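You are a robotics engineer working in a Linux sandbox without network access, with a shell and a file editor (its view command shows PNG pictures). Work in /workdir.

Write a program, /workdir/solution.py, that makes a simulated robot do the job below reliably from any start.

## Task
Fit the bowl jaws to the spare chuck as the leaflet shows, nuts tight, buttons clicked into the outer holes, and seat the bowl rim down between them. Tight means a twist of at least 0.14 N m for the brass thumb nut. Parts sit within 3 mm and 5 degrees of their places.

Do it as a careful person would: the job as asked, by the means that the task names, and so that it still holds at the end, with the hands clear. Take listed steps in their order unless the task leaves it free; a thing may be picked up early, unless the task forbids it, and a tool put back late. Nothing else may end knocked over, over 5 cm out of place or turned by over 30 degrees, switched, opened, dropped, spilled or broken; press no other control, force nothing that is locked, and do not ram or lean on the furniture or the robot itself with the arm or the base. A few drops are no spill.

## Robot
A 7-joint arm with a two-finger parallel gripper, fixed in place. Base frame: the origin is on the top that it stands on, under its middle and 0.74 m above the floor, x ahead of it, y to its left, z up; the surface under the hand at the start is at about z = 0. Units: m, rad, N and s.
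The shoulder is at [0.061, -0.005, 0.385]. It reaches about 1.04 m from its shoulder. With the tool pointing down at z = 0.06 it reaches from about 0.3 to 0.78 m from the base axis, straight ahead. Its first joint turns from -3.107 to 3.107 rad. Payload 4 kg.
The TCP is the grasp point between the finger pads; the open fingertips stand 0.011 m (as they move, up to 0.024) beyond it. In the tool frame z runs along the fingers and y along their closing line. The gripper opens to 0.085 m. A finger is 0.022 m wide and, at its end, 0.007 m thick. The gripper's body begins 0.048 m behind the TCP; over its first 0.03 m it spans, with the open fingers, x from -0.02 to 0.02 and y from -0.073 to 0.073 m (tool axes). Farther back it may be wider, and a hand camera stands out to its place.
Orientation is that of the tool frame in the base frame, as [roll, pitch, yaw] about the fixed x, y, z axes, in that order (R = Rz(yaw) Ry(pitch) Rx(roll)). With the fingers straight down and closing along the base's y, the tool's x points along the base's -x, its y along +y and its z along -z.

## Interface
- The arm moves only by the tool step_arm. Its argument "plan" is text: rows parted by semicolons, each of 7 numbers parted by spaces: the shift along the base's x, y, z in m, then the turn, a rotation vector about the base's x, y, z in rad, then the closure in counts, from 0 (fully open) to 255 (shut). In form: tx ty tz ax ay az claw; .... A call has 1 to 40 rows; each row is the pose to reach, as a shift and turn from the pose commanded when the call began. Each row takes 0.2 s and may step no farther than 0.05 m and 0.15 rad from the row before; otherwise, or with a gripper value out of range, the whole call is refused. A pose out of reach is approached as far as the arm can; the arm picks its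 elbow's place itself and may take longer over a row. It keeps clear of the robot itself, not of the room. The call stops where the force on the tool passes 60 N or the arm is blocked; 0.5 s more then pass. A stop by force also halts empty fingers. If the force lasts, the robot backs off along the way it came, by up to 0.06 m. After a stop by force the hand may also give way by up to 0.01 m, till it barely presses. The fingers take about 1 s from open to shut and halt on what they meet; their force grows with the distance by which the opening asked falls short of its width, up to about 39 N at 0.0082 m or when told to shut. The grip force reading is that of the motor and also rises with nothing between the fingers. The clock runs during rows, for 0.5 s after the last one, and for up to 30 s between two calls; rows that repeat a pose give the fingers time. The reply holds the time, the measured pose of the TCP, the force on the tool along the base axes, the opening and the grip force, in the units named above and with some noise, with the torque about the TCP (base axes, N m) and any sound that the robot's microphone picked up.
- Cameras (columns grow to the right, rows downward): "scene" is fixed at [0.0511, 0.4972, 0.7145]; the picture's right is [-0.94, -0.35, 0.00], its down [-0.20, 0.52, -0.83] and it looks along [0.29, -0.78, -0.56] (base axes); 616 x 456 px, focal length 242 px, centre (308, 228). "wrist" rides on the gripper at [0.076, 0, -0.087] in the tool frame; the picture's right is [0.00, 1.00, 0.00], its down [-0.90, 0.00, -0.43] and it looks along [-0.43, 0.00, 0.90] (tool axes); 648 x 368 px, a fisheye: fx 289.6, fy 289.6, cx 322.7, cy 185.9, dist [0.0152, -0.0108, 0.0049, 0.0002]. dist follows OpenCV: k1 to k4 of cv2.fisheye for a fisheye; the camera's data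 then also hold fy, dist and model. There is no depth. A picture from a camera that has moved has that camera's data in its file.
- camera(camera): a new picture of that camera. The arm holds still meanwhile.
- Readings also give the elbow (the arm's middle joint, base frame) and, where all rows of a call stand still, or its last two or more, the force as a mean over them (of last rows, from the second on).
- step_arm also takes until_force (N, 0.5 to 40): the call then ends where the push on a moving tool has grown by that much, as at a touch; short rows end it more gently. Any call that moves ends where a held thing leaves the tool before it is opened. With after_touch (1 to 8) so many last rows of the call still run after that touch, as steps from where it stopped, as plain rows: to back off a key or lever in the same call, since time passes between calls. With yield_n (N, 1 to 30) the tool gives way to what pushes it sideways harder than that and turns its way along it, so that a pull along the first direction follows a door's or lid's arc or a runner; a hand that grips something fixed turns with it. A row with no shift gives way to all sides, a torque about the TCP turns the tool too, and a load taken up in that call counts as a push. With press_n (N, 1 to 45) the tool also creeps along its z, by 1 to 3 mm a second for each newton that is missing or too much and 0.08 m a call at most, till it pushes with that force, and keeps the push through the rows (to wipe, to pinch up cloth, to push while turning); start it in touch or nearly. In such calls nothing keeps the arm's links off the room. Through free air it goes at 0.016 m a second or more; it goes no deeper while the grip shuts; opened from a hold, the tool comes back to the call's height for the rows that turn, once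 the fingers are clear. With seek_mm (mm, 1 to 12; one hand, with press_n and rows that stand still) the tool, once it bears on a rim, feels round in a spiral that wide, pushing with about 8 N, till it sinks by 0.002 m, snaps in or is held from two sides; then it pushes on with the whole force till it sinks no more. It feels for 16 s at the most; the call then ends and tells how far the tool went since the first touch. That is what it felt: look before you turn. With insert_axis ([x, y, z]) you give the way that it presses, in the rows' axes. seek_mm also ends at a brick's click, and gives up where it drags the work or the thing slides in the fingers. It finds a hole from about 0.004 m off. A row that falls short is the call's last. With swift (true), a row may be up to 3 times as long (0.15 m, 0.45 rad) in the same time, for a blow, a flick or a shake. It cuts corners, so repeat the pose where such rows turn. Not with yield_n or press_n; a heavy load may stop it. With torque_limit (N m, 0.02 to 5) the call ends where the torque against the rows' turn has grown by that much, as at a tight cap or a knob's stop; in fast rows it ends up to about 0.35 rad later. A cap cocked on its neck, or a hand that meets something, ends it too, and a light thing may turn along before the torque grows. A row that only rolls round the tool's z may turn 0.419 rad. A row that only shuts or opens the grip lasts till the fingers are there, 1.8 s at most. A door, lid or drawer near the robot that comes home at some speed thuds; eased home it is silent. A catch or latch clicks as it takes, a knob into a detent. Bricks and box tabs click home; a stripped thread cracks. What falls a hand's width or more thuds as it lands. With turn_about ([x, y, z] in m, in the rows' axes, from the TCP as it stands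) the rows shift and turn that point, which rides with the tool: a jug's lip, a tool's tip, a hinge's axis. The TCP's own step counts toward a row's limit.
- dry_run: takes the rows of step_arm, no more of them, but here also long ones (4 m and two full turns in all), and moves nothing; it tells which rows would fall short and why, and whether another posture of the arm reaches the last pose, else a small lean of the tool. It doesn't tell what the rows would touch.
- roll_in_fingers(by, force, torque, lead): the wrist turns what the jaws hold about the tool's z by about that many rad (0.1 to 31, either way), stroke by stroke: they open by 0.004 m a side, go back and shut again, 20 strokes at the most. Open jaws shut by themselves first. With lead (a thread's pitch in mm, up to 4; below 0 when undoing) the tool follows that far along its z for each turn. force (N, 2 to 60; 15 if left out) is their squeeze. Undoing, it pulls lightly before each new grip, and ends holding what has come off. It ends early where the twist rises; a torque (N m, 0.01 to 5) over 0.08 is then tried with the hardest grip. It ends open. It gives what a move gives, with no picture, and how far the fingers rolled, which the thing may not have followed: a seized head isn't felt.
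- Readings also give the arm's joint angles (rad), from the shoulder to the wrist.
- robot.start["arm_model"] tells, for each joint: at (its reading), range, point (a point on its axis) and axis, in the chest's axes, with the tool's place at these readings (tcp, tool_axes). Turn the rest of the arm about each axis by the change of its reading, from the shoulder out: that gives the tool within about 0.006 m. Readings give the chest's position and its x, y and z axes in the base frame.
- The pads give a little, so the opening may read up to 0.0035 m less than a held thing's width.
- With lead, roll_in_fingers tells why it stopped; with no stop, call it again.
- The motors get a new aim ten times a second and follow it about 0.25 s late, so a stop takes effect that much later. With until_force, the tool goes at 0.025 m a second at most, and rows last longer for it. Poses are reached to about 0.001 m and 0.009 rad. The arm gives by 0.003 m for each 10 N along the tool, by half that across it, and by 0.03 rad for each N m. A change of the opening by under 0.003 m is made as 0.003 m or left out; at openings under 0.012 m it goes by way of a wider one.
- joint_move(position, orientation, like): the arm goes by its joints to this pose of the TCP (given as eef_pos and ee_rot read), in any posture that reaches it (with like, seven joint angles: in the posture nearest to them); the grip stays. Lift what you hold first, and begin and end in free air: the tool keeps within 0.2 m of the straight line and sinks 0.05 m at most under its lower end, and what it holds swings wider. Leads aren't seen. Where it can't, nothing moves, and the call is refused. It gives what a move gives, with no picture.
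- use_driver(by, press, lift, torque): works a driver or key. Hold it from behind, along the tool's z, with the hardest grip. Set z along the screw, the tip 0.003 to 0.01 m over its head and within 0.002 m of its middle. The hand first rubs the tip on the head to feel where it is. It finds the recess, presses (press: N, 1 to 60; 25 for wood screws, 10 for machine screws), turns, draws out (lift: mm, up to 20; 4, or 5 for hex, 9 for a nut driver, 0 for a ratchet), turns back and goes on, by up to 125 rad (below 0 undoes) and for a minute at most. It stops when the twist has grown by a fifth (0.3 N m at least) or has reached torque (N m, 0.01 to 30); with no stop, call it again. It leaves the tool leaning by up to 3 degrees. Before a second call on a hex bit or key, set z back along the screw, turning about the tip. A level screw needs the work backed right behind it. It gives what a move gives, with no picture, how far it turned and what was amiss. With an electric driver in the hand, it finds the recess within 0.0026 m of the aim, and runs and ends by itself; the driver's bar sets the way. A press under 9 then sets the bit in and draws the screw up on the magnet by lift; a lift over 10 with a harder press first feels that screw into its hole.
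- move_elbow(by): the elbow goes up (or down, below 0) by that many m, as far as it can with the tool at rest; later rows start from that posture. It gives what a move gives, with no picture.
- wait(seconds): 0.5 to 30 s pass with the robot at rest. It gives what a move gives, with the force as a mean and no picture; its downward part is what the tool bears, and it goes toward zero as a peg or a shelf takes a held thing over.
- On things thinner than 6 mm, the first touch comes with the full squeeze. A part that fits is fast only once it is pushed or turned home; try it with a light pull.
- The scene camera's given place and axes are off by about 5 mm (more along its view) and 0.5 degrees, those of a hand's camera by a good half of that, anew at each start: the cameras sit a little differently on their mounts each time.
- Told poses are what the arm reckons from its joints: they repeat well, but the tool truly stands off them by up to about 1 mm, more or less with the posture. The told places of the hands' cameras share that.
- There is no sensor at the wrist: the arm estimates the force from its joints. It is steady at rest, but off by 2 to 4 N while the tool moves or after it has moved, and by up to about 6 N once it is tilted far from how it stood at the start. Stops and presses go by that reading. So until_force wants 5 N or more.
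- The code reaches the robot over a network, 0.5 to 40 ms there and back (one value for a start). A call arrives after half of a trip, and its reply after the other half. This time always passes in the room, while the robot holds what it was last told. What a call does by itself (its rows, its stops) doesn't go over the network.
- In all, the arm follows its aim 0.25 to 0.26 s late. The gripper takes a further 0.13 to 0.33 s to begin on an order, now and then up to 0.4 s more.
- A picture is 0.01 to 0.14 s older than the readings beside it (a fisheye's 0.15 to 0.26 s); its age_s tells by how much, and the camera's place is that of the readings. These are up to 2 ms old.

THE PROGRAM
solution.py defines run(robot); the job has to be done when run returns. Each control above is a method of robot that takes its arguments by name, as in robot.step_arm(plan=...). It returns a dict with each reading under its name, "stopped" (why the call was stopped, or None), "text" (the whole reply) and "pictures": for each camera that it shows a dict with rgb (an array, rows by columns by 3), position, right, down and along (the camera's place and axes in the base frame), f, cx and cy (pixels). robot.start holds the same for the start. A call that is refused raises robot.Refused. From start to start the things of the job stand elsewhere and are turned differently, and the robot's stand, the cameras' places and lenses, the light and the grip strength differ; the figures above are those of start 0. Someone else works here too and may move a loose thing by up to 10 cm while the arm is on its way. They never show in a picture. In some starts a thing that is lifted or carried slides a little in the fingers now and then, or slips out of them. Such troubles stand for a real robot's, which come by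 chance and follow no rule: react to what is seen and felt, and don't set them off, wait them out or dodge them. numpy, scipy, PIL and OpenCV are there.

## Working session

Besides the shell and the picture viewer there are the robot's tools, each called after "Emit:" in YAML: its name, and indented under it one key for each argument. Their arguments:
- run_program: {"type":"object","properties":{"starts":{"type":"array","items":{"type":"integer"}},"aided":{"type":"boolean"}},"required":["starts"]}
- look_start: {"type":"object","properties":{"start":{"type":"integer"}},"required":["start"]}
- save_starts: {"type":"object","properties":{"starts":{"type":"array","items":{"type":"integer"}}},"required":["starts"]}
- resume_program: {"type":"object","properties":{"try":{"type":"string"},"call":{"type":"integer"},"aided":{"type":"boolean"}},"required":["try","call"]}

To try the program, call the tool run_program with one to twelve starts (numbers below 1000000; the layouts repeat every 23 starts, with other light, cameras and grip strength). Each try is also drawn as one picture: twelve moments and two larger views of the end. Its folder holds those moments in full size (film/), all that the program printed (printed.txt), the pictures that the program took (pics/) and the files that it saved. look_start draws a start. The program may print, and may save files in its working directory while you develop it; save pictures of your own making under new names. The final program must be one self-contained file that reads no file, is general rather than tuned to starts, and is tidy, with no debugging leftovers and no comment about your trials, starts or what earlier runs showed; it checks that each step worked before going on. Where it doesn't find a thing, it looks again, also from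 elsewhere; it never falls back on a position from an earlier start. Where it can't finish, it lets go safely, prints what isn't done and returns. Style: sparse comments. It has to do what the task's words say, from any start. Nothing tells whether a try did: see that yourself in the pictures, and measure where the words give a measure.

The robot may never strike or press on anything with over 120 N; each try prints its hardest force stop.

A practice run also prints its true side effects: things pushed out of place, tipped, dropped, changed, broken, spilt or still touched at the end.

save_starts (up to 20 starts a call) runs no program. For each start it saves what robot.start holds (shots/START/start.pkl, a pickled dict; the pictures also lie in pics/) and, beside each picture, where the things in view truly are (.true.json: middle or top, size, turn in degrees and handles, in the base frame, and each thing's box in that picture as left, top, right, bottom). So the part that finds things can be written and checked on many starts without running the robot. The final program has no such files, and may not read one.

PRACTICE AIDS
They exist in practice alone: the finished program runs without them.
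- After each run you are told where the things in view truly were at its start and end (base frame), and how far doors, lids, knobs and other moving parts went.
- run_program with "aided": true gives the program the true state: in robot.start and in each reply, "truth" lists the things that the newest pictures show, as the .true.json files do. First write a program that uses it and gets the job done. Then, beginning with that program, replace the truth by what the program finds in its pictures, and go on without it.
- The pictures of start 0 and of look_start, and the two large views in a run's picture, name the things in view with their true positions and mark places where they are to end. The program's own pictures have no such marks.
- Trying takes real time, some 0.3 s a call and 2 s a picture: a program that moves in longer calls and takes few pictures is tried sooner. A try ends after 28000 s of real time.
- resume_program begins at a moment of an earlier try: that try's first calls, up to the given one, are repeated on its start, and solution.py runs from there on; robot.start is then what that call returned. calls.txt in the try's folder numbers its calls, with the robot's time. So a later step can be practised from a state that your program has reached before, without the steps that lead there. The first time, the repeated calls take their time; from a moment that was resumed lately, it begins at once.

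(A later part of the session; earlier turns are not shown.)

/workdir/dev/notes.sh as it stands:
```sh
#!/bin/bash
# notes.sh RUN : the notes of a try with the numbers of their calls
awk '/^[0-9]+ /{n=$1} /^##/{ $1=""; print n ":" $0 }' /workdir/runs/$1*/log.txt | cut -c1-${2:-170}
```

Emit:
run_program:
  starts: [598,600,602,604,606,608,610,612,614,616,618,620]

```text
start 598: the program ran to its end; ended at 376 s after 236 calls; force stops 0; side effects: none; picture: runs/033_start598/film.png
truly, at the start (base frame, m): spare chuck middle [0.5, -0.064, 0.051], turned 139.0 degrees; jaw plate middle [0.751, -0.285, 0.023], turned 135.0 degrees; jaw plate middle [0.623, -0.167, 0.023], turned 126.0 degrees; jaw plate middle [0.725, -0.415, 0.021], turned 12.0 degrees; jaw plate middle [0.584, -0.26, 0.023], turned 135.0 degrees; turned bowl middle [0.285, 0.042, 0.046], turned 131.0 degrees; brass thumb nut middle [0.824, -0.244, 0.025], turned 135.0 degrees; rubber button middle [0.455, 0.091, 0.022], turned 131.0 degrees; rubber button middle [0.422, 0.129, 0.022], turned 131.0 degrees; brass thumb nut middle [0.781, -0.218, 0.025], turned -97.0 degrees; rubber button middle [0.389, 0.166, 0.022], turned 131.0 degrees; rubber button middle [0.357, 0.204, 0.022], turned 131.0 degrees; brass thumb nut middle [0.739, -0.159, 0.025], turned 135.0 degrees; rubber button middle [0.417, 0.058, 0.022], turned 131.0 degrees; rubber button middle [0.385, 0.096, 0.022], turned 131.0 degrees; brass thumb nut middle [0.696, -0.117, 0.025], turned 135.0 degrees
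truly, at the end (base frame, m): spare chuck middle [0.5, -0.064, 0.051], turned 139.0 degrees; jaw plate middle [0.464, -0.033, 0.085], turned 49.0 degrees; jaw plate middle [0.536, -0.095, 0.085], turned -129.0 degrees; jaw plate middle [0.531, -0.028, 0.085], turned 140.0 degrees; jaw plate middle [0.47, -0.1, 0.085], turned 140.0 degrees; turned bowl middle [0.285, 0.042, 0.046], turned 131.0 degrees; brass thumb nut middle [0.824, -0.244, 0.025], turned 135.0 degrees; rubber button middle [0.455, 0.091, 0.022], turned 131.0 degrees; rubber button middle [0.422, 0.129, 0.022], turned 131.0 degrees; brass thumb nut middle [0.781, -0.218, 0.025], turned -97.0 degrees; rubber button middle [0.389, 0.166, 0.022], turned 131.0 degrees; rubber button middle [0.357, 0.204, 0.022], turned 131.0 degrees; brass thumb nut middle [0.739, -0.159, 0.025], turned 135.0 degrees; rubber button middle [0.417, 0.058, 0.022], turned 131.0 degrees; rubber button middle [0.385, 0.096, 0.022], turned 131.0 degrees; brass thumb nut middle [0.696, -0.117, 0.025], turned 135.0 degrees
[71] Trying again: dropped on purpose.
[200] Trying again: dropped on purpose.
[233] The jaws are fitted and the bowl is seated.

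start 600: the program ran to its end; ended at 387 s after 236 calls; force stops 0; side effects: none; picture: runs/033_start600/film.png
truly, at the start (base frame, m): spare chuck middle [0.525, -0.105, 0.051], turned 137.0 degrees; jaw plate middle [0.752, -0.353, 0.023], turned 134.0 degrees; jaw plate middle [0.658, -0.255, 0.023], turned 134.0 degrees; jaw plate middle [0.646, -0.499, 0.015], turned -60.0 degrees; jaw plate middle [0.584, -0.302, 0.023], turned 141.0 degrees; turned bowl middle [0.282, -0.031, 0.046], turned 135.0 degrees; brass thumb nut middle [0.826, -0.314, 0.025], turned 134.0 degrees; rubber button middle [0.449, 0.028, 0.022], turned 135.0 degrees; rubber button middle [0.414, 0.064, 0.022], turned 135.0 degrees; brass thumb nut middle [0.787, -0.286, 0.025], turned 149.0 degrees; rubber button middle [0.379, 0.099, 0.022], turned 135.0 degrees; rubber button middle [0.343, 0.135, 0.022], turned 135.0 degrees; brass thumb nut middle [0.743, -0.227, 0.025], turned 134.0 degrees; rubber button middle [0.413, -0.007, 0.022], turned 135.0 degrees; rubber button middle [0.378, 0.028, 0.022], turned 135.0 degrees; brass thumb nut middle [0.701, -0.184, 0.025], turned 134.0 degrees
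truly, at the end (base frame, m): spare chuck middle [0.525, -0.105, 0.051], turned 137.0 degrees; jaw plate middle [0.491, -0.072, 0.085], turned 47.0 degrees; jaw plate middle [0.492, -0.139, 0.085], turned 137.0 degrees; jaw plate middle [0.557, -0.07, 0.085], turned 137.0 degrees; jaw plate middle [0.559, -0.138, 0.085], turned -132.0 degrees; turned bowl middle [0.282, -0.031, 0.046], turned 135.0 degrees; brass thumb nut middle [0.826, -0.314, 0.025], turned 134.0 degrees; rubber button middle [0.449, 0.028, 0.022], turned 135.0 degrees; rubber button middle [0.414, 0.064, 0.022], turned 135.0 degrees; brass thumb nut middle [0.787, -0.286, 0.025], turned 149.0 degrees; rubber button middle [0.379, 0.099, 0.022], turned 135.0 degrees; rubber button middle [0.343, 0.135, 0.022], turned 135.0 degrees; brass thumb nut middle [0.743, -0.227, 0.025], turned 134.0 degrees; rubber button middle [0.413, -0.007, 0.022], turned 135.0 degrees; rubber button middle [0.378, 0.028, 0.022], turned 135.0 degrees; brass thumb nut middle [0.701, -0.184, 0.025], turned 134.0 degrees
[34] Trying again: a jaw plate is not where it was.
[80] Trying again: dropped on purpose.
[200] Trying again: dropped on purpose.
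[233] The jaws are fitted and the bowl is seated.

start 602: the program ran to its end; ended at 411 s after 247 calls; force stops 0; side effects: none; picture: runs/033_start602/film.png
truly, at the start (base frame, m): spare chuck middle [0.519, -0.069, 0.051], turned -7.0 degrees; jaw plate middle [0.751, -0.285, 0.023], turned 135.0 degrees; jaw plate middle [0.655, -0.189, 0.023], turned 135.0 degrees; jaw plate middle [0.661, -0.364, 0.023], turned 25.0 degrees; jaw plate middle [0.584, -0.26, 0.023], turned 135.0 degrees; turned bowl middle [0.307, 0.041, 0.046], turned 139.0 degrees; brass thumb nut middle [0.824, -0.244, 0.025], turned 135.0 degrees; rubber button middle [0.469, 0.113, 0.022], turned 139.0 degrees; rubber button middle [0.431, 0.146, 0.022], turned 139.0 degrees; brass thumb nut middle [0.767, -0.186, 0.025], turned -93.0 degrees; rubber button middle [0.393, 0.179, 0.022], turned 139.0 degrees; rubber button middle [0.355, 0.211, 0.022], turned 139.0 degrees; brass thumb nut middle [0.739, -0.159, 0.025], turned 135.0 degrees; rubber button middle [0.436, 0.075, 0.022], turned 139.0 degrees; rubber button middle [0.398, 0.108, 0.022], turned 139.0 degrees; brass thumb nut middle [0.696, -0.117, 0.025], turned 135.0 degrees
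truly, at the end (base frame, m): spare chuck middle [0.519, -0.069, 0.051], turned -7.0 degrees; jaw plate middle [0.565, -0.075, 0.085], turned 83.0 degrees; jaw plate middle [0.472, -0.063, 0.085], turned 82.0 degrees; jaw plate middle [0.524, -0.022, 0.085], turned -7.0 degrees; jaw plate middle [0.513, -0.116, 0.085], turned 173.0 degrees; turned bowl middle [0.307, 0.041, 0.046], turned 139.0 degrees; brass thumb nut middle [0.824, -0.244, 0.025], turned 135.0 degrees; rubber button middle [0.431, 0.146, 0.022], turned 139.0 degrees; brass thumb nut middle [0.767, -0.186, 0.025], turned -93.0 degrees; rubber button middle [0.393, 0.179, 0.022], turned 139.0 degrees; rubber button middle [0.355, 0.211, 0.022], turned 139.0 degrees; brass thumb nut middle [0.739, -0.159, 0.025], turned 135.0 degrees; rubber button middle [0.436, 0.075, 0.022], turned 139.0 degrees; rubber button middle [0.398, 0.108, 0.022], turned 139.0 degrees; brass thumb nut middle [0.697, -0.117, 0.025], turned 135.0 degrees; rubber button middle [0.36, 0.141, 0.022], turned 139.0 degrees
[76] Trying again: dropped on purpose.
[175] Trying again: dropped on purpose.
[244] The jaws are fitted and the bowl is seated.

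start 604: the program ran to its end; ended at 500 s after 313 calls; force stops 0; side effects: none; picture: runs/033_start604/film.png
truly, at the start (base frame, m): spare chuck middle [0.294, -0.357, 0.051], turned -45.0 degrees; jaw plate middle [0.329, -0.683, 0.023], turned 90.0 degrees; jaw plate middle [0.329, -0.547, 0.023], turned 90.0 degrees; jaw plate middle [0.221, -0.72, 0.023], turned 122.0 degrees; jaw plate middle [0.229, -0.547, 0.023], turned 90.0 degrees; turned bowl middle [0.238, -0.129, 0.046], turned 89.0 degrees; brass thumb nut middle [0.41, -0.705, 0.025], turned 90.0 degrees; rubber button middle [0.397, -0.206, 0.022], turned 89.0 degrees; rubber button middle [0.397, -0.156, 0.022], turned 89.0 degrees; brass thumb nut middle [0.399, -0.619, 0.025], turned -91.0 degrees; rubber button middle [0.398, -0.106, 0.022], turned 89.0 degrees; rubber button middle [0.399, -0.056, 0.022], turned 89.0 degrees; brass thumb nut middle [0.41, -0.585, 0.025], turned 90.0 degrees; rubber button middle [0.347, -0.205, 0.022], turned 89.0 degrees; rubber button middle [0.347, -0.155, 0.022], turned 89.0 degrees; brass thumb nut middle [0.41, -0.525, 0.025], turned 90.0 degrees
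truly, at the end (base frame, m): spare chuck middle [0.294, -0.357, 0.051], turned -45.0 degrees; jaw plate middle [0.26, -0.539, 0.023], turned 41.0 degrees; jaw plate middle [0.261, -0.391, 0.085], turned 135.0 degrees; jaw plate middle [0.339, -0.54, 0.023], turned 60.0 degrees; jaw plate middle [0.263, -0.368, 0.101], turned 28.0 degrees; turned bowl middle [0.238, -0.129, 0.046], turned 89.0 degrees; brass thumb nut middle [0.41, -0.705, 0.025], turned 90.0 degrees; rubber button middle [0.397, -0.206, 0.022], turned 89.0 degrees; rubber button middle [0.397, -0.156, 0.022], turned 89.0 degrees; brass thumb nut middle [0.399, -0.619, 0.025], turned -91.0 degrees; rubber button middle [0.398, -0.106, 0.022], turned 89.0 degrees; rubber button middle [0.399, -0.056, 0.022], turned 89.0 degrees; brass thumb nut middle [0.41, -0.585, 0.025], turned 90.0 degrees; brass thumb nut middle [0.41, -0.525, 0.025], turned 90.0 degrees; jaw board middle [0.31, -0.615, 0.013], turned 90.0 degrees; bowl jaws leaflet middle [0.022, -0.39, 0.133], turned 89.0 degrees
[37] Trying again: a jaw plate is not where it was.
[84] Trying again: dropped on purpose.
[140] Trying again: the jaw plate does not go onto its seat.
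[186] Trying again: the jaw plate does not go onto its seat.
[232] Trying again: the jaw plate does not go onto its seat.
[257] Trying again: the jaw plate does not go onto its seat.
[302] Trying again: the jaw plate does not go onto its seat.
[304] Stopped: the jaw plate does not go onto its seat. Not fitted: 3 x jaw plate, 4 x thumb nut, 8 x button, 1 x bowl.

start 606: the program ran to its end; ended at 488 s after 287 calls; force stops 0; side effects: none; picture: runs/033_start606/film.png
truly, at the start (base frame, m): spare chuck middle [0.458, -0.183, 0.051], turned 119.0 degrees; jaw plate middle [0.68, -0.427, 0.023], turned 135.0 degrees; jaw plate middle [0.584, -0.331, 0.023], turned 135.0 degrees; jaw plate middle [0.596, -0.466, 0.023], turned -43.0 degrees; jaw plate middle [0.504, -0.375, 0.023], turned -24.0 degrees; turned bowl middle [0.232, -0.097, 0.046], turned 135.0 degrees; brass thumb nut middle [0.757, -0.37, 0.025], turned -87.0 degrees; rubber button middle [0.398, -0.038, 0.022], turned 135.0 degrees; rubber button middle [0.363, -0.002, 0.022], turned 135.0 degrees; brass thumb nut middle [0.711, -0.343, 0.025], turned 135.0 degrees; rubber button middle [0.328, 0.033, 0.022], turned 135.0 degrees; rubber button middle [0.292, 0.069, 0.022], turned 135.0 degrees; brass thumb nut middle [0.668, -0.301, 0.025], turned 135.0 degrees; rubber button middle [0.363, -0.073, 0.022], turned 135.0 degrees; rubber button middle [0.328, -0.037, 0.022], turned 135.0 degrees; brass thumb nut middle [0.626, -0.258, 0.025], turned 135.0 degrees
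truly, at the end (base frame, m): spare chuck middle [0.473, -0.187, 0.051], turned 143.0 degrees; jaw plate middle [0.587, -0.318, 0.023], turned -160.0 degrees; jaw plate middle [0.444, -0.224, 0.085], turned -37.0 degrees; jaw plate middle [0.435, -0.158, 0.085], turned 52.0 degrees; jaw plate middle [0.502, -0.149, 0.085], turned -38.0 degrees; turned bowl middle [0.232, -0.097, 0.046], turned 135.0 degrees; brass thumb nut middle [0.757, -0.37, 0.025], turned -87.0 degrees; rubber button middle [0.398, -0.038, 0.022], turned 135.0 degrees; rubber button middle [0.363, -0.002, 0.022], turned 135.0 degrees; brass thumb nut middle [0.711, -0.343, 0.025], turned 135.0 degrees; rubber button middle [0.328, 0.033, 0.022], turned 135.0 degrees; rubber button middle [0.292, 0.069, 0.022], turned 135.0 degrees; brass thumb nut middle [0.668, -0.301, 0.025], turned 135.0 degrees; rubber button middle [0.363, -0.073, 0.022], turned 135.0 degrees; rubber button middle [0.328, -0.037, 0.022], turned 135.0 degrees; brass thumb nut middle [0.626, -0.258, 0.025], turned 135.0 degrees
[71] Trying again: dropped on purpose.
[149] Trying again: dropped on purpose.
[223] Trying again: the jaw plate does not go onto its seat.
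[234] Trying again: the jaw plate does not go onto its seat.
[265] Trying again: the jaw plate does not go onto its seat.
[276] Trying again: the jaw plate does not go onto its seat.
[284] Stopped: the jaw plate does not go onto its seat. Not fitted: 1 x jaw plate, 4 x thumb nut, 8 x button, 1 x bowl.

start 608: the program ran to its end; ended at 378 s after 238 calls; force stops 0; side effects: none; picture: runs/033_start608/film.png
truly, at the start (base frame, m): spare chuck middle [0.501, -0.013, 0.051], turned 115.0 degrees; jaw plate middle [0.716, -0.25, 0.023], turned 135.0 degrees; jaw plate middle [0.62, -0.154, 0.023], turned 135.0 degrees; jaw plate middle [0.661, -0.367, 0.023], turned 106.0 degrees; jaw plate middle [0.549, -0.225, 0.023], turned 135.0 degrees; turned bowl middle [0.258, 0.07, 0.046], turned 136.0 degrees; brass thumb nut middle [0.778, -0.188, 0.025], turned -23.0 degrees; rubber button middle [0.423, 0.133, 0.022], turned 136.0 degrees; rubber button middle [0.387, 0.168, 0.022], turned 136.0 degrees; brass thumb nut middle [0.746, -0.166, 0.025], turned 135.0 degrees; rubber button middle [0.351, 0.202, 0.022], turned 136.0 degrees; rubber button middle [0.315, 0.237, 0.022], turned 136.0 degrees; brass thumb nut middle [0.704, -0.124, 0.025], turned 135.0 degrees; rubber button middle [0.388, 0.097, 0.022], turned 136.0 degrees; rubber button middle [0.352, 0.132, 0.022], turned 136.0 degrees; brass thumb nut middle [0.661, -0.081, 0.025], turned 135.0 degrees
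truly, at the end (base frame, m): spare chuck middle [0.501, -0.013, 0.051], turned 115.0 degrees; jaw plate middle [0.544, 0.007, 0.085], turned -65.0 degrees; jaw plate middle [0.458, -0.033, 0.085], turned 115.0 degrees; jaw plate middle [0.481, 0.031, 0.085], turned 25.0 degrees; jaw plate middle [0.521, -0.055, 0.085], turned -155.0 degrees; turned bowl middle [0.258, 0.07, 0.046], turned 136.0 degrees; brass thumb nut middle [0.779, -0.188, 0.025], turned -23.0 degrees; rubber button middle [0.423, 0.133, 0.022], turned 136.0 degrees; rubber button middle [0.387, 0.168, 0.022], turned 136.0 degrees; brass thumb nut middle [0.746, -0.166, 0.025], turned 135.0 degrees; rubber button middle [0.351, 0.202, 0.022], turned 136.0 degrees; rubber button middle [0.315, 0.237, 0.022], turned 136.0 degrees; brass thumb nut middle [0.704, -0.124, 0.025], turned 135.0 degrees; rubber button middle [0.388, 0.097, 0.022], turned 136.0 degrees; rubber button middle [0.352, 0.132, 0.022], turned 136.0 degrees; brass thumb nut middle [0.661, -0.082, 0.025], turned 135.0 degrees
[70] Trying again: dropped on purpose.
[165] Trying again: dropped on purpose.
[235] The jaws are fitted and the bowl is seated.

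start 610: the program ran to its end; ended at 502 s after 289 calls; force stops 0; side effects: none; picture: runs/033_start610/film.png
truly, at the start (base frame, m): spare chuck middle [0.545, -0.068, 0.051], turned 130.0 degrees; jaw plate middle [0.807, -0.347, 0.019], turned 147.0 degrees; jaw plate middle [0.655, -0.189, 0.023], turned 135.0 degrees; jaw plate middle [0.683, -0.315, 0.023], turned -145.0 degrees; jaw plate middle [0.584, -0.26, 0.023], turned 135.0 degrees; turned bowl middle [0.285, 0.068, 0.046], turned 125.0 degrees; brass thumb nut middle [0.824, -0.244, 0.025], turned 135.0 degrees; rubber button middle [0.459, 0.098, 0.022], turned 125.0 degrees; rubber button middle [0.43, 0.139, 0.022], turned 125.0 degrees; brass thumb nut middle [0.781, -0.202, 0.025], turned 135.0 degrees; rubber button middle [0.402, 0.18, 0.022], turned 125.0 degrees; rubber button middle [0.373, 0.221, 0.022], turned 125.0 degrees; brass thumb nut middle [0.739, -0.159, 0.025], turned 135.0 degrees; rubber button middle [0.418, 0.07, 0.022], turned 125.0 degrees; rubber button middle [0.389, 0.111, 0.022], turned 125.0 degrees; brass thumb nut middle [0.696, -0.117, 0.025], turned 135.0 degrees
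truly, at the end (base frame, m): spare chuck middle [0.545, -0.068, 0.051], turned 130.0 degrees; jaw plate middle [0.583, -0.038, 0.085], turned 130.0 degrees; jaw plate middle [0.576, -0.105, 0.085], turned -138.0 degrees; jaw plate middle [0.509, -0.099, 0.085], turned 130.0 degrees; jaw plate middle [0.515, -0.032, 0.085], turned -140.0 degrees; turned bowl middle [0.285, 0.068, 0.046], turned 125.0 degrees; brass thumb nut middle [0.824, -0.245, 0.025], turned 135.0 degrees; rubber button middle [0.459, 0.098, 0.022], turned 125.0 degrees; rubber button middle [0.43, 0.139, 0.022], turned 125.0 degrees; brass thumb nut middle [0.782, -0.202, 0.025], turned 135.0 degrees; rubber button middle [0.402, 0.18, 0.022], turned 125.0 degrees; rubber button middle [0.373, 0.221, 0.022], turned 125.0 degrees; brass thumb nut middle [0.739, -0.16, 0.025], turned 135.0 degrees; rubber button middle [0.418, 0.07, 0.022], turned 125.0 degrees; rubber button middle [0.389, 0.111, 0.022], turned 125.0 degrees; brass thumb nut middle [0.697, -0.117, 0.025], turned 135.0 degrees
[72] Trying again: dropped on purpose.
[194] Trying again: dropped on purpose.
[286] The jaws are fitted and the bowl is seated.

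start 612: the program ran to its end; ended at 570 s after 452 calls; force stops 0; side effects: none; picture: runs/033_start612/film.png
truly, at the start (base frame, m): spare chuck middle [0.526, -0.068, 0.051], turned 119.0 degrees; jaw plate middle [0.776, -0.312, 0.023], turned 115.0 degrees; jaw plate middle [0.655, -0.189, 0.023], turned 135.0 degrees; jaw plate middle [0.666, -0.396, 0.023], turned 81.0 degrees; jaw plate middle [0.58, -0.243, 0.023], turned -56.0 degrees; turned bowl middle [0.301, 0.053, 0.046], turned 135.0 degrees; brass thumb nut middle [0.824, -0.244, 0.025], turned 135.0 degrees; rubber button middle [0.467, 0.113, 0.022], turned 135.0 degrees; rubber button middle [0.431, 0.148, 0.022], turned 135.0 degrees; brass thumb nut middle [0.781, -0.202, 0.025], turned 135.0 degrees; rubber button middle [0.396, 0.184, 0.022], turned 135.0 degrees; rubber button middle [0.361, 0.219, 0.022], turned 135.0 degrees; brass thumb nut middle [0.716, -0.156, 0.025], turned 177.0 degrees; rubber button middle [0.431, 0.078, 0.022], turned 135.0 degrees; rubber button middle [0.396, 0.113, 0.022], turned 135.0 degrees; brass thumb nut middle [0.696, -0.117, 0.025], turned 135.0 degrees
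truly, at the end (base frame, m): spare chuck middle [0.526, -0.068, 0.051], turned 119.0 degrees; jaw plate middle [0.51, -0.132, 0.091], turned 113.0 degrees; jaw plate middle [0.549, -0.11, 0.087], turned -152.0 degrees; jaw plate middle [0.503, -0.027, 0.085], turned 29.0 degrees; jaw plate middle [0.567, -0.045, 0.085], turned -61.0 degrees; turned bowl middle [0.301, 0.053, 0.046], turned 135.0 degrees; rubber button middle [0.467, 0.113, 0.022], turned 135.0 degrees; rubber button middle [0.431, 0.148, 0.022], turned 135.0 degrees; brass thumb nut middle [0.781, -0.202, 0.025], turned 135.0 degrees; rubber button middle [0.396, 0.184, 0.022], turned 135.0 degrees; rubber button middle [0.361, 0.219, 0.022], turned 135.0 degrees; brass thumb nut middle [0.716, -0.156, 0.025], turned 177.0 degrees; rubber button middle [0.431, 0.078, 0.022], turned 135.0 degrees; rubber button middle [0.396, 0.113, 0.022], turned 135.0 degrees; brass thumb nut middle [0.696, -0.117, 0.025], turned 135.0 degrees; rubber button middle [0.361, 0.148, 0.022], turned 135.0 degrees
[70] Trying again: dropped on purpose.
[150] Trying again: dropped on purpose.
[201] Trying again: a jaw plate is not to be found.
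[236] Trying again: a jaw plate is not to be found.
[271] Trying again: a jaw plate is not to be found.
[306] Trying again: a jaw plate is not to be found.
[341] Trying again: a jaw plate is not to be found.
[376] Trying again: a jaw plate is not to be found.
[411] Trying again: a jaw plate is not to be found.
[446] Trying again: a jaw plate is not to be found.
[449] Stopped: a jaw plate is not to be found. Not fitted: 1 x jaw plate, 4 x thumb nut, 8 x button, 1 x bowl.

start 614: the program ran to its end; ended at 443 s after 260 calls; force stops 0; side effects: none; picture: runs/033_start614/film.png
truly, at the start (base frame, m): spare chuck middle [0.473, -0.048, 0.051], turned 155.0 degrees; jaw plate middle [0.717, -0.25, 0.023], turned 136.0 degrees; jaw plate middle [0.62, -0.155, 0.023], turned 136.0 degrees; jaw plate middle [0.63, -0.383, 0.021], turned 85.0 degrees; jaw plate middle [0.55, -0.226, 0.023], turned 136.0 degrees; turned bowl middle [0.262, 0.094, 0.046], turned 132.0 degrees; brass thumb nut middle [0.801, -0.219, 0.025], turned 135.0 degrees; rubber button middle [0.431, 0.146, 0.022], turned 132.0 degrees; rubber button middle [0.397, 0.183, 0.022], turned 132.0 degrees; brass thumb nut middle [0.747, -0.166, 0.025], turned 136.0 degrees; rubber button middle [0.364, 0.22, 0.022], turned 132.0 degrees; rubber button middle [0.33, 0.257, 0.022], turned 132.0 degrees; brass thumb nut middle [0.685, -0.131, 0.025], turned 79.0 degrees; rubber button middle [0.393, 0.112, 0.022], turned 132.0 degrees; rubber button middle [0.36, 0.149, 0.022], turned 132.0 degrees; brass thumb nut middle [0.661, -0.082, 0.025], turned 136.0 degrees
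truly, at the end (base frame, m): spare chuck middle [0.473, -0.048, 0.051], turned 155.0 degrees; jaw plate middle [0.516, -0.068, 0.085], turned -118.0 degrees; jaw plate middle [0.429, -0.028, 0.085], turned 65.0 degrees; jaw plate middle [0.492, -0.005, 0.085], turned -25.0 degrees; jaw plate middle [0.453, -0.091, 0.085], turned 154.0 degrees; turned bowl middle [0.262, 0.094, 0.046], turned 132.0 degrees; brass thumb nut middle [0.801, -0.219, 0.025], turned 135.0 degrees; rubber button middle [0.431, 0.146, 0.022], turned 132.0 degrees; brass thumb nut middle [0.747, -0.166, 0.025], turned 136.0 degrees; brass thumb nut middle [0.686, -0.131, 0.025], turned 79.0 degrees; rubber button middle [0.393, 0.112, 0.022], turned 132.0 degrees; rubber button middle [0.36, 0.149, 0.022], turned 132.0 degrees; brass thumb nut middle [0.661, -0.082, 0.025], turned 136.0 degrees; rubber button middle [0.326, 0.187, 0.022], turned 132.0 degrees; rubber button middle [0.293, 0.224, 0.022], turned 132.0 degrees; button board middle [0.306, 0.135, 0.009], turned 132.0 degrees
[71] Trying again: dropped on purpose.
[196] Trying again: dropped on purpose.
[216] Trying again: there is no clear way.
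[222] Trying again: the jaw plate does not sit square in the fingers.
[257] The jaws are fitted and the bowl is seated.

start 616: the program ran to its end; ended at 328 s after 205 calls; force stops 0; side effects: none; picture: runs/033_start616/film.png
truly, at the start (base frame, m): spare chuck middle [0.539, -0.046, 0.051], turned 125.0 degrees; jaw plate middle [0.751, -0.285, 0.023], turned 135.0 degrees; jaw plate middle [0.655, -0.189, 0.023], turned 135.0 degrees; jaw plate middle [0.711, -0.401, 0.023], turned -66.0 degrees; jaw plate middle [0.584, -0.26, 0.023], turned 135.0 degrees; turned bowl middle [0.295, 0.04, 0.046], turned 137.0 degrees; brass thumb nut middle [0.825, -0.226, 0.025], turned -26.0 degrees; rubber button middle [0.459, 0.107, 0.022], turned 137.0 degrees; rubber button middle [0.422, 0.141, 0.022], turned 137.0 degrees; brass thumb nut middle [0.793, -0.196, 0.025], turned 159.0 degrees; rubber button middle [0.385, 0.175, 0.022], turned 137.0 degrees; rubber button middle [0.348, 0.209, 0.022], turned 137.0 degrees; brass thumb nut middle [0.739, -0.159, 0.025], turned 135.0 degrees; rubber button middle [0.425, 0.07, 0.022], turned 137.0 degrees; rubber button middle [0.388, 0.104, 0.022], turned 137.0 degrees; brass thumb nut middle [0.696, -0.117, 0.025], turned 135.0 degrees
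truly, at the end (base frame, m): spare chuck middle [0.539, -0.046, 0.051], turned 125.0 degrees; jaw plate middle [0.566, -0.085, 0.085], turned -144.0 degrees; jaw plate middle [0.512, -0.007, 0.085], turned -145.0 degrees; jaw plate middle [0.578, -0.019, 0.085], turned 125.0 degrees; jaw plate middle [0.5, -0.074, 0.085], turned 125.0 degrees; turned bowl middle [0.295, 0.04, 0.046], turned 137.0 degrees; brass thumb nut middle [0.825, -0.226, 0.025], turned -26.0 degrees; rubber button middle [0.459, 0.107, 0.022], turned 137.0 degrees; rubber button middle [0.422, 0.141, 0.022], turned 137.0 degrees; brass thumb nut middle [0.793, -0.196, 0.025], turned 159.0 degrees; rubber button middle [0.385, 0.175, 0.022], turned 137.0 degrees; rubber button middle [0.348, 0.209, 0.022], turned 137.0 degrees; brass thumb nut middle [0.739, -0.159, 0.025], turned 135.0 degrees; rubber button middle [0.425, 0.07, 0.022], turned 137.0 degrees; rubber button middle [0.388, 0.104, 0.022], turned 137.0 degrees; brass thumb nut middle [0.697, -0.117, 0.025], turned 135.0 degrees
[70] Trying again: dropped on purpose.
[167] Trying again: dropped on purpose.
[202] The jaws are fitted and the bowl is seated.

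start 618: the program ran to its end; ended at 615 s after 421 calls; force stops 0; side effects: none; picture: runs/033_start618/film.png
truly, at the start (base frame, m): spare chuck middle [0.507, -0.071, 0.051], turned 154.0 degrees; jaw plate middle [0.797, -0.364, 0.016], turned 44.0 degrees; jaw plate middle [0.643, -0.172, 0.023], turned -58.0 degrees; jaw plate middle [0.633, -0.459, 0.016], turned -144.0 degrees; jaw plate middle [0.573, -0.262, 0.023], turned 131.0 degrees; turned bowl middle [0.265, 0.018, 0.046], turned 135.0 degrees; brass thumb nut middle [0.813, -0.262, 0.025], turned 131.0 degrees; rubber button middle [0.431, 0.078, 0.022], turned 135.0 degrees; rubber button middle [0.396, 0.113, 0.022], turned 135.0 degrees; brass thumb nut middle [0.774, -0.217, 0.025], turned 131.0 degrees; rubber button middle [0.361, 0.148, 0.022], turned 135.0 degrees; rubber button middle [0.325, 0.184, 0.022], turned 135.0 degrees; brass thumb nut middle [0.734, -0.172, 0.025], turned 131.0 degrees; rubber button middle [0.396, 0.042, 0.022], turned 135.0 degrees; rubber button middle [0.361, 0.078, 0.022], turned 135.0 degrees; brass thumb nut middle [0.701, -0.139, 0.025], turned -22.0 degrees
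truly, at the end (base frame, m): spare chuck middle [0.507, -0.071, 0.051], turned 154.0 degrees; jaw plate middle [0.479, -0.087, 0.106], turned 56.0 degrees; jaw plate middle [0.528, -0.028, 0.085], turned -26.0 degrees; jaw plate middle [0.549, -0.092, 0.085], turned -116.0 degrees; jaw plate middle [0.487, -0.114, 0.085], turned 154.0 degrees; turned bowl middle [0.265, 0.018, 0.046], turned 135.0 degrees; brass thumb nut middle [0.813, -0.262, 0.025], turned 131.0 degrees; rubber button middle [0.431, 0.078, 0.022], turned 135.0 degrees; rubber button middle [0.396, 0.113, 0.022], turned 135.0 degrees; brass thumb nut middle [0.774, -0.217, 0.025], turned 131.0 degrees; rubber button middle [0.361, 0.148, 0.022], turned 135.0 degrees; rubber button middle [0.325, 0.184, 0.022], turned 135.0 degrees; brass thumb nut middle [0.734, -0.172, 0.025], turned 131.0 degrees; rubber button middle [0.396, 0.042, 0.022], turned 135.0 degrees; rubber button middle [0.361, 0.078, 0.022], turned 135.0 degrees; brass thumb nut middle [0.701, -0.139, 0.025], turned -22.0 degrees
[84] Trying again: dropped on purpose.
[259] Trying again: dropped on purpose.
[310] Trying again: a jaw plate is not to be found.
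[345] Trying again: a jaw plate is not to be found.
[380] Trying again: a jaw plate is not to be found.
[415] Trying again: a jaw plate is not to be found.
[418] Stopped: a jaw plate is not to be found. Not fitted: 1 x jaw plate, 4 x thumb nut, 8 x button, 1 x bowl.

start 620: the program ran to its end; ended at 463 s after 280 calls; force stops 0; side effects: none; picture: runs/033_start620/film.png
truly, at the start (base frame, m): spare chuck middle [0.518, -0.06, 0.051], turned 144.0 degrees; jaw plate middle [0.764, -0.332, 0.023], turned 126.0 degrees; jaw plate middle [0.659, -0.177, 0.023], turned 136.0 degrees; jaw plate middle [0.701, -0.429, 0.021], turned 167.0 degrees; jaw plate middle [0.588, -0.248, 0.023], turned 136.0 degrees; turned bowl middle [0.301, 0.053, 0.046], turned 135.0 degrees; brass thumb nut middle [0.828, -0.23, 0.025], turned 136.0 degrees; rubber button middle [0.467, 0.113, 0.022], turned 135.0 degrees; rubber button middle [0.431, 0.148, 0.022], turned 135.0 degrees; brass thumb nut middle [0.76, -0.188, 0.025], turned 27.0 degrees; rubber button middle [0.396, 0.184, 0.022], turned 135.0 degrees; rubber button middle [0.361, 0.219, 0.022], turned 135.0 degrees; brass thumb nut middle [0.742, -0.146, 0.025], turned 136.0 degrees; rubber button middle [0.431, 0.078, 0.022], turned 135.0 degrees; rubber button middle [0.396, 0.113, 0.022], turned 135.0 degrees; brass thumb nut middle [0.699, -0.104, 0.025], turned 136.0 degrees
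truly, at the end (base frame, m): spare chuck middle [0.518, -0.06, 0.051], turned 144.0 degrees; jaw plate middle [0.479, -0.032, 0.085], turned 54.0 degrees; jaw plate middle [0.49, -0.099, 0.085], turned 144.0 degrees; jaw plate middle [0.546, -0.022, 0.085], turned 144.0 degrees; jaw plate middle [0.557, -0.088, 0.085], turned 55.0 degrees; turned bowl middle [0.301, 0.053, 0.046], turned 135.0 degrees; brass thumb nut middle [0.828, -0.23, 0.025], turned 135.0 degrees; rubber button middle [0.467, 0.113, 0.022], turned 135.0 degrees; rubber button middle [0.431, 0.148, 0.022], turned 135.0 degrees; brass thumb nut middle [0.76, -0.188, 0.025], turned 27.0 degrees; rubber button middle [0.396, 0.184, 0.022], turned 135.0 degrees; rubber button middle [0.361, 0.219, 0.022], turned 135.0 degrees; brass thumb nut middle [0.742, -0.146, 0.025], turned 135.0 degrees; rubber button middle [0.431, 0.078, 0.022], turned 135.0 degrees; rubber button middle [0.396, 0.113, 0.022], turned 135.0 degrees; brass thumb nut middle [0.7, -0.104, 0.025], turned 135.0 degrees
[79] Trying again: dropped on purpose.
[130] Trying again: a jaw plate is not where it was.
[244] Trying again: dropped on purpose.
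[277] The jaws are fitted and the bowl is seated.
```

```bash
cd /workdir/dev; for s in 604 606 612 618; do echo == $s; ./notes.sh 033_start$s 140 | grep -v -E 'feel|offer|board' | awk -F: '$1>60' | head -48; done
```

```text
== 604
62: lower 0.1936 [ 1.1 -1.5 2.2]
66: sight 0.67 294 [-0.1704 0.0994]
66: confirm 0.96 0.96 204 [ 0.4897 -0.135 0. ] 0.3089
75: grip 0.0585 0.0 0.0 True
83: DROP [ 0.2601 -0.3706 0.15 ]
84: Trying again: dropped on purpose.
91: search [2]
94: search [2]
97: search [2]
100: search [2]
103: search [2]
110: located jaw plate [ 0.3293 -0.6832 0.0285] 0.1319 89.9231
110: grip 0.0585 5.0 0.1745 True
120: sight 0.47 228 [0.0758 0.0279]
125: sight 0.47 215 [0.3046 0.0616]
130: sight 0.50 229 [ 0.2025 -0.0729]
135: sight 0.46 214 [-0.1372 0.2651]
139: lower 31.9049 [-2. 0.8 4.9]
140: seek 30.3077 [-1.1 -1.9 -1.6] [-0.1134 -0.367 1.3327]
140: Trying again: the jaw plate does not go onto its seat.
142: park [ 0.2591 -0.5391 0.028 ] [-0.0486 -0.0159 -0.9987]
146: parked [-0.1246 -0.3607 4.9078] [-2.2 -0.2 1. ]
155: grip 0.0585 0.0 0.0 True
166: sight 0.49 235 [-0.079 -0.0189]
171: sight 0.43 210 [ 0.0858 -0.3028]
176: sight 0.48 229 [-0.0932 0.0938]
181: sight 0.46 229 [-0.1879 -0.1698]
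185: lower 30.832 [-2. -0.6 2.7]
186: seek 29.7322 [-1.2 -1.5 -1.1] [-0.4496 -0.3566 -1.6716]
186: Trying again: the jaw plate does not go onto its seat.
188: park [ 0.2591 -0.5391 0.028 ] [-0.0747 -0.0386 -0.9965]
192: parked [ 0.2449 -0.1979 3.9379] [-0.3 1. 2.4]
201: grip 0.0585 5.0 0.1745 True
212: sight 0.53 225 [0.0975 0.0262]
217: sight 0.44 216 [-0.1799 -0.0282]
222: sight 0.43 217 [-0.4428 0.1844]
227: sight 0.46 210 [-0.0443 -0.0499]
231: lower 30.4283 [-0.8 0.2 2.6]
232: seek 29.1259 [ 2.7 0.1 -1.3] [-0.2828 -0.1228 0.5856]
232: Trying again: the jaw plate does not go onto its seat.
237: sight 0.50 236 [-0.4289 -0.0607]
242: sight 0.46 209 [0.1812 0.0901]
247: sight 0.45 207 [0.1844 0.0746]
252: sight 0.48 206 [0.3732 0.1402]
256: lower 32.292 [-0.6 -0.1 2.3]
257: seek 31.8879 [-3.1 -0.1 -0.4] [-0.7349 -0.557 -1.26 ]
257: Trying again: the jaw plate does not go onto its seat.
259: park [ 0.3391 -0.5391 0.028 ] [ 0.0272 0.0617 -0.9977]
== 606
62: grip 0.0585 0.0 0.0 True
70: DROP [ 0.4364 -0.2213 0.1501]
71: Trying again: dropped on purpose.
78: search [3]
85: grip 0.0585 0.0 0.0 True
95: sight 0.91 245 [-0.0753 0.199 ]
98: sight 0.84 205 [ 0.0322 -0.0619]
100: lower 0.0016 [-2.9 -2.4 1. ]
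104: sight 0.66 340 [-0.1414 0.0996]
104: confirm 0.95 0.95 199 [ 0.5254 -0.0435 0. ] 0.2777
113: grip 0.0585 0.0 0.0 True
123: sight 0.97 237 [ 0.3461 -0.4259]
126: sight 0.91 246 [0.2361 0.177 ]
128: lower 0.3709 [-2.3 0.1 0.6]
132: sight 0.77 357 [-0.2051 0.1386]
132: confirm 0.95 0.95 203 [ 0.2075 -0.297 0. ] 0.2033
141: grip 0.0585 10.0 0.3491 True
148: DROP [ 0.546 -0.2908 0.1497]
149: Trying again: dropped on purpose.
156: search [1]
165: located jaw plate [ 0.5193 -0.2632 0.02 ] 18.8067 -178.7432
166: drag [50. 86.6025 0. ] [ 0. 0. -1.]
175: search [1]
184: located jaw plate [ 0.5515 -0.2486 0.0228] 23.6625 -171.4607
184: grip 0.0585 50.0 2.7453 False
192: park [ 0.5578 -0.3463 0.028 ] [-0.5893 -0.4921 -0.6408]
197: parked [ 0.6085 -0.4971 0.3149] [-2.9 0.1 -1.1]
207: grip 0.0585 0.0 0.0 True
217: sight 0.11 287 [-1.23 0.6897]
220: sight 0.07 285 [-1.6534 0.3872]
222: lower 22.2005 [-1.7 -0.2 0.7]
223: seek 18.6075 [ 5.8 2.2 -3.6] [ 1.0959 -0.2931 0.9828]
223: Trying again: the jaw plate does not go onto its seat.
228: sight 0.10 283 [-1.6624 0.4388]
231: sight 0.08 284 [-0.307 -0.4347]
233: lower 22.3076 [-0.9 -1.3 0. ]
234: seek 19.0085 [ 9.4 -1.6 -3.3] [ 0.2465 0.1365 -0.5099]
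234: Trying again: the jaw plate does not go onto its seat.
236: park [ 0.586 -0.3179 0.028 ] [-0.1668 -0.0709 -0.9834]
240: parked [ 0.2437 -0.0687 1.4105] [-0.8 -1. 1.1]
249: grip 0.0585 0.0 0.0 True
259: sight 0.11 288 [-1.127 -0.2143]
262: sight 0.08 277 [0.4637 0.3056]
264: lower 22.0619 [-1.7 0.4 0.1]
265: seek 17.9569 [ 7.7 -2.2 -4.1] [ 0.7511 -0.49 2.0061]
265: Trying again: the jaw plate does not go onto its seat.
270: sight 0.09 285 [-1.8741 0.3569]
273: sight 0.07 285 [-0.7013 0.0189]
== 612
62: grip 0.0585 0.0 0.0 True
69: DROP [ 0.6125 -0.1569 0.1504]
70: Trying again: dropped on purpose.
77: search [3]
84: grip 0.0585 0.0 0.0 True
94: sight 0.95 255 [-0.488 0.3424]
97: sight 0.96 211 [-0.0482 -0.0227]
99: lower 0.0975 [0.1 0.4 4.1]
103: sight 0.73 337 [ 0.0825 -0.0162]
103: confirm 0.91 0.92 201 [-0.3736 -0.3561 0. ] 0.2253
112: grip 0.0585 0.0 0.0 True
122: sight 0.95 232 [ 0.2999 -0.1255]
125: sight 0.88 240 [-0.386 -0.1533]
127: lower 0.6388 [0.2 0.6 0.7]
131: sight 0.75 357 [ 0.0178 -0.0608]
131: confirm 0.97 0.97 201 [0.0664 0.1935 0. ] 0.4311
140: grip 0.0585 15.0 0.5236 True
149: DROP [ 0.5155 -0.1141 0.1502]
150: Trying again: dropped on purpose.
157: search [0]
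160: search [0]
163: search [0]
166: search [0]
169: search [0]
173: search [0]
176: search [0]
179: search [0]
182: search [0]
185: search [0]
189: search [0]
192: search [0]
195: search [0]
198: search [0]
201: search [0]
201: Trying again: a jaw plate is not to be found.
208: search [0]
211: search [0]
214: search [0]
217: search [0]
220: search [0]
224: search [0]
227: search [0]
230: search [0]
233: search [0]
236: search [0]
236: Trying again: a jaw plate is not to be found.
243: search [0]
246: search [0]
== 618
62: lower 0.3063 [0.1 0. 1.9]
66: sight 0.64 289 [0.2046 0.0896]
66: confirm 0.95 0.95 201 [ 0.3909 -0.3567 0. ] 0.6204
75: grip 0.0585 0.0 0.0 True
83: DROP [ 0.536 -0.0368 0.1508]
84: Trying again: dropped on purpose.
91: search [3]
100: located jaw plate [ 0.5721 -0.0172 0.0195] 18.7613 -50.5772
101: drag [18.1173 67.6148 0. ] [ 0. 0. -1.]
110: search [3]
117: grip 0.0585 0.0 0.0 True
127: sight 0.97 245 [-0.4467 0.0989]
130: sight 0.93 204 [0.2733 0.077 ]
132: lower 0.3624 [0.2 0.3 0.2]
136: sight 0.76 336 [-0.321 -0.39 ]
136: confirm 0.95 0.97 201 [0.0184 0.2091 0. ] 0.1931
145: located jaw plate [ 0.6321 -0.4593 0.0203] 11.1972 -144.4431
145: grip 0.0585 5.0 0.1745 True
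154: sight 0.95 231 [-0.1713 0.1877]
157: sight 0.92 257 [0.0055 0.0518]
159: lower 0.3583 [-1. -0.1 4.4]
163: sight 0.76 360 [0.1708 0.0664]
163: confirm 0.95 0.95 204 [-0.2187 -0.2956 0. ] 0.5533
172: located jaw plate [ 0.7983 -0.3645 0.0202] 20.9741 43.8129
173: push [ 4.685 -35.8881 -11.5801] [ 0.433 -0.25 -0.866]
182: search [1]
190: push [ 4.8823 37.6851 0. ] [ 0.483 0.1294 -0.866 ]
199: search [1]
207: drag [ 17.3205 -10. 0. ] [ 0.433 -0.25 -0.866]
216: search [1]
223: grip 0.0585 40.0 2.3963 False
231: park [ 0.6144 -0.2942 0.028 ] [ 0.6419 0.0027 -0.7668]
240: parked [ 0.287 -0.376 1.3 ] [ 1.7 -0.4 0.2]
250: grip 0.0585 0.0 0.0 True
258: DROP [ 0.4848 -0.0836 0.1497]
259: Trying again: dropped on purpose.
266: search [0]
269: search [0]
272: search [0]
275: search [0]
278: search [0]
282: search [0]
285: search [0]
288: search [0]
291: search [0]
294: search [0]
298: search [0]
301: search [0]
```

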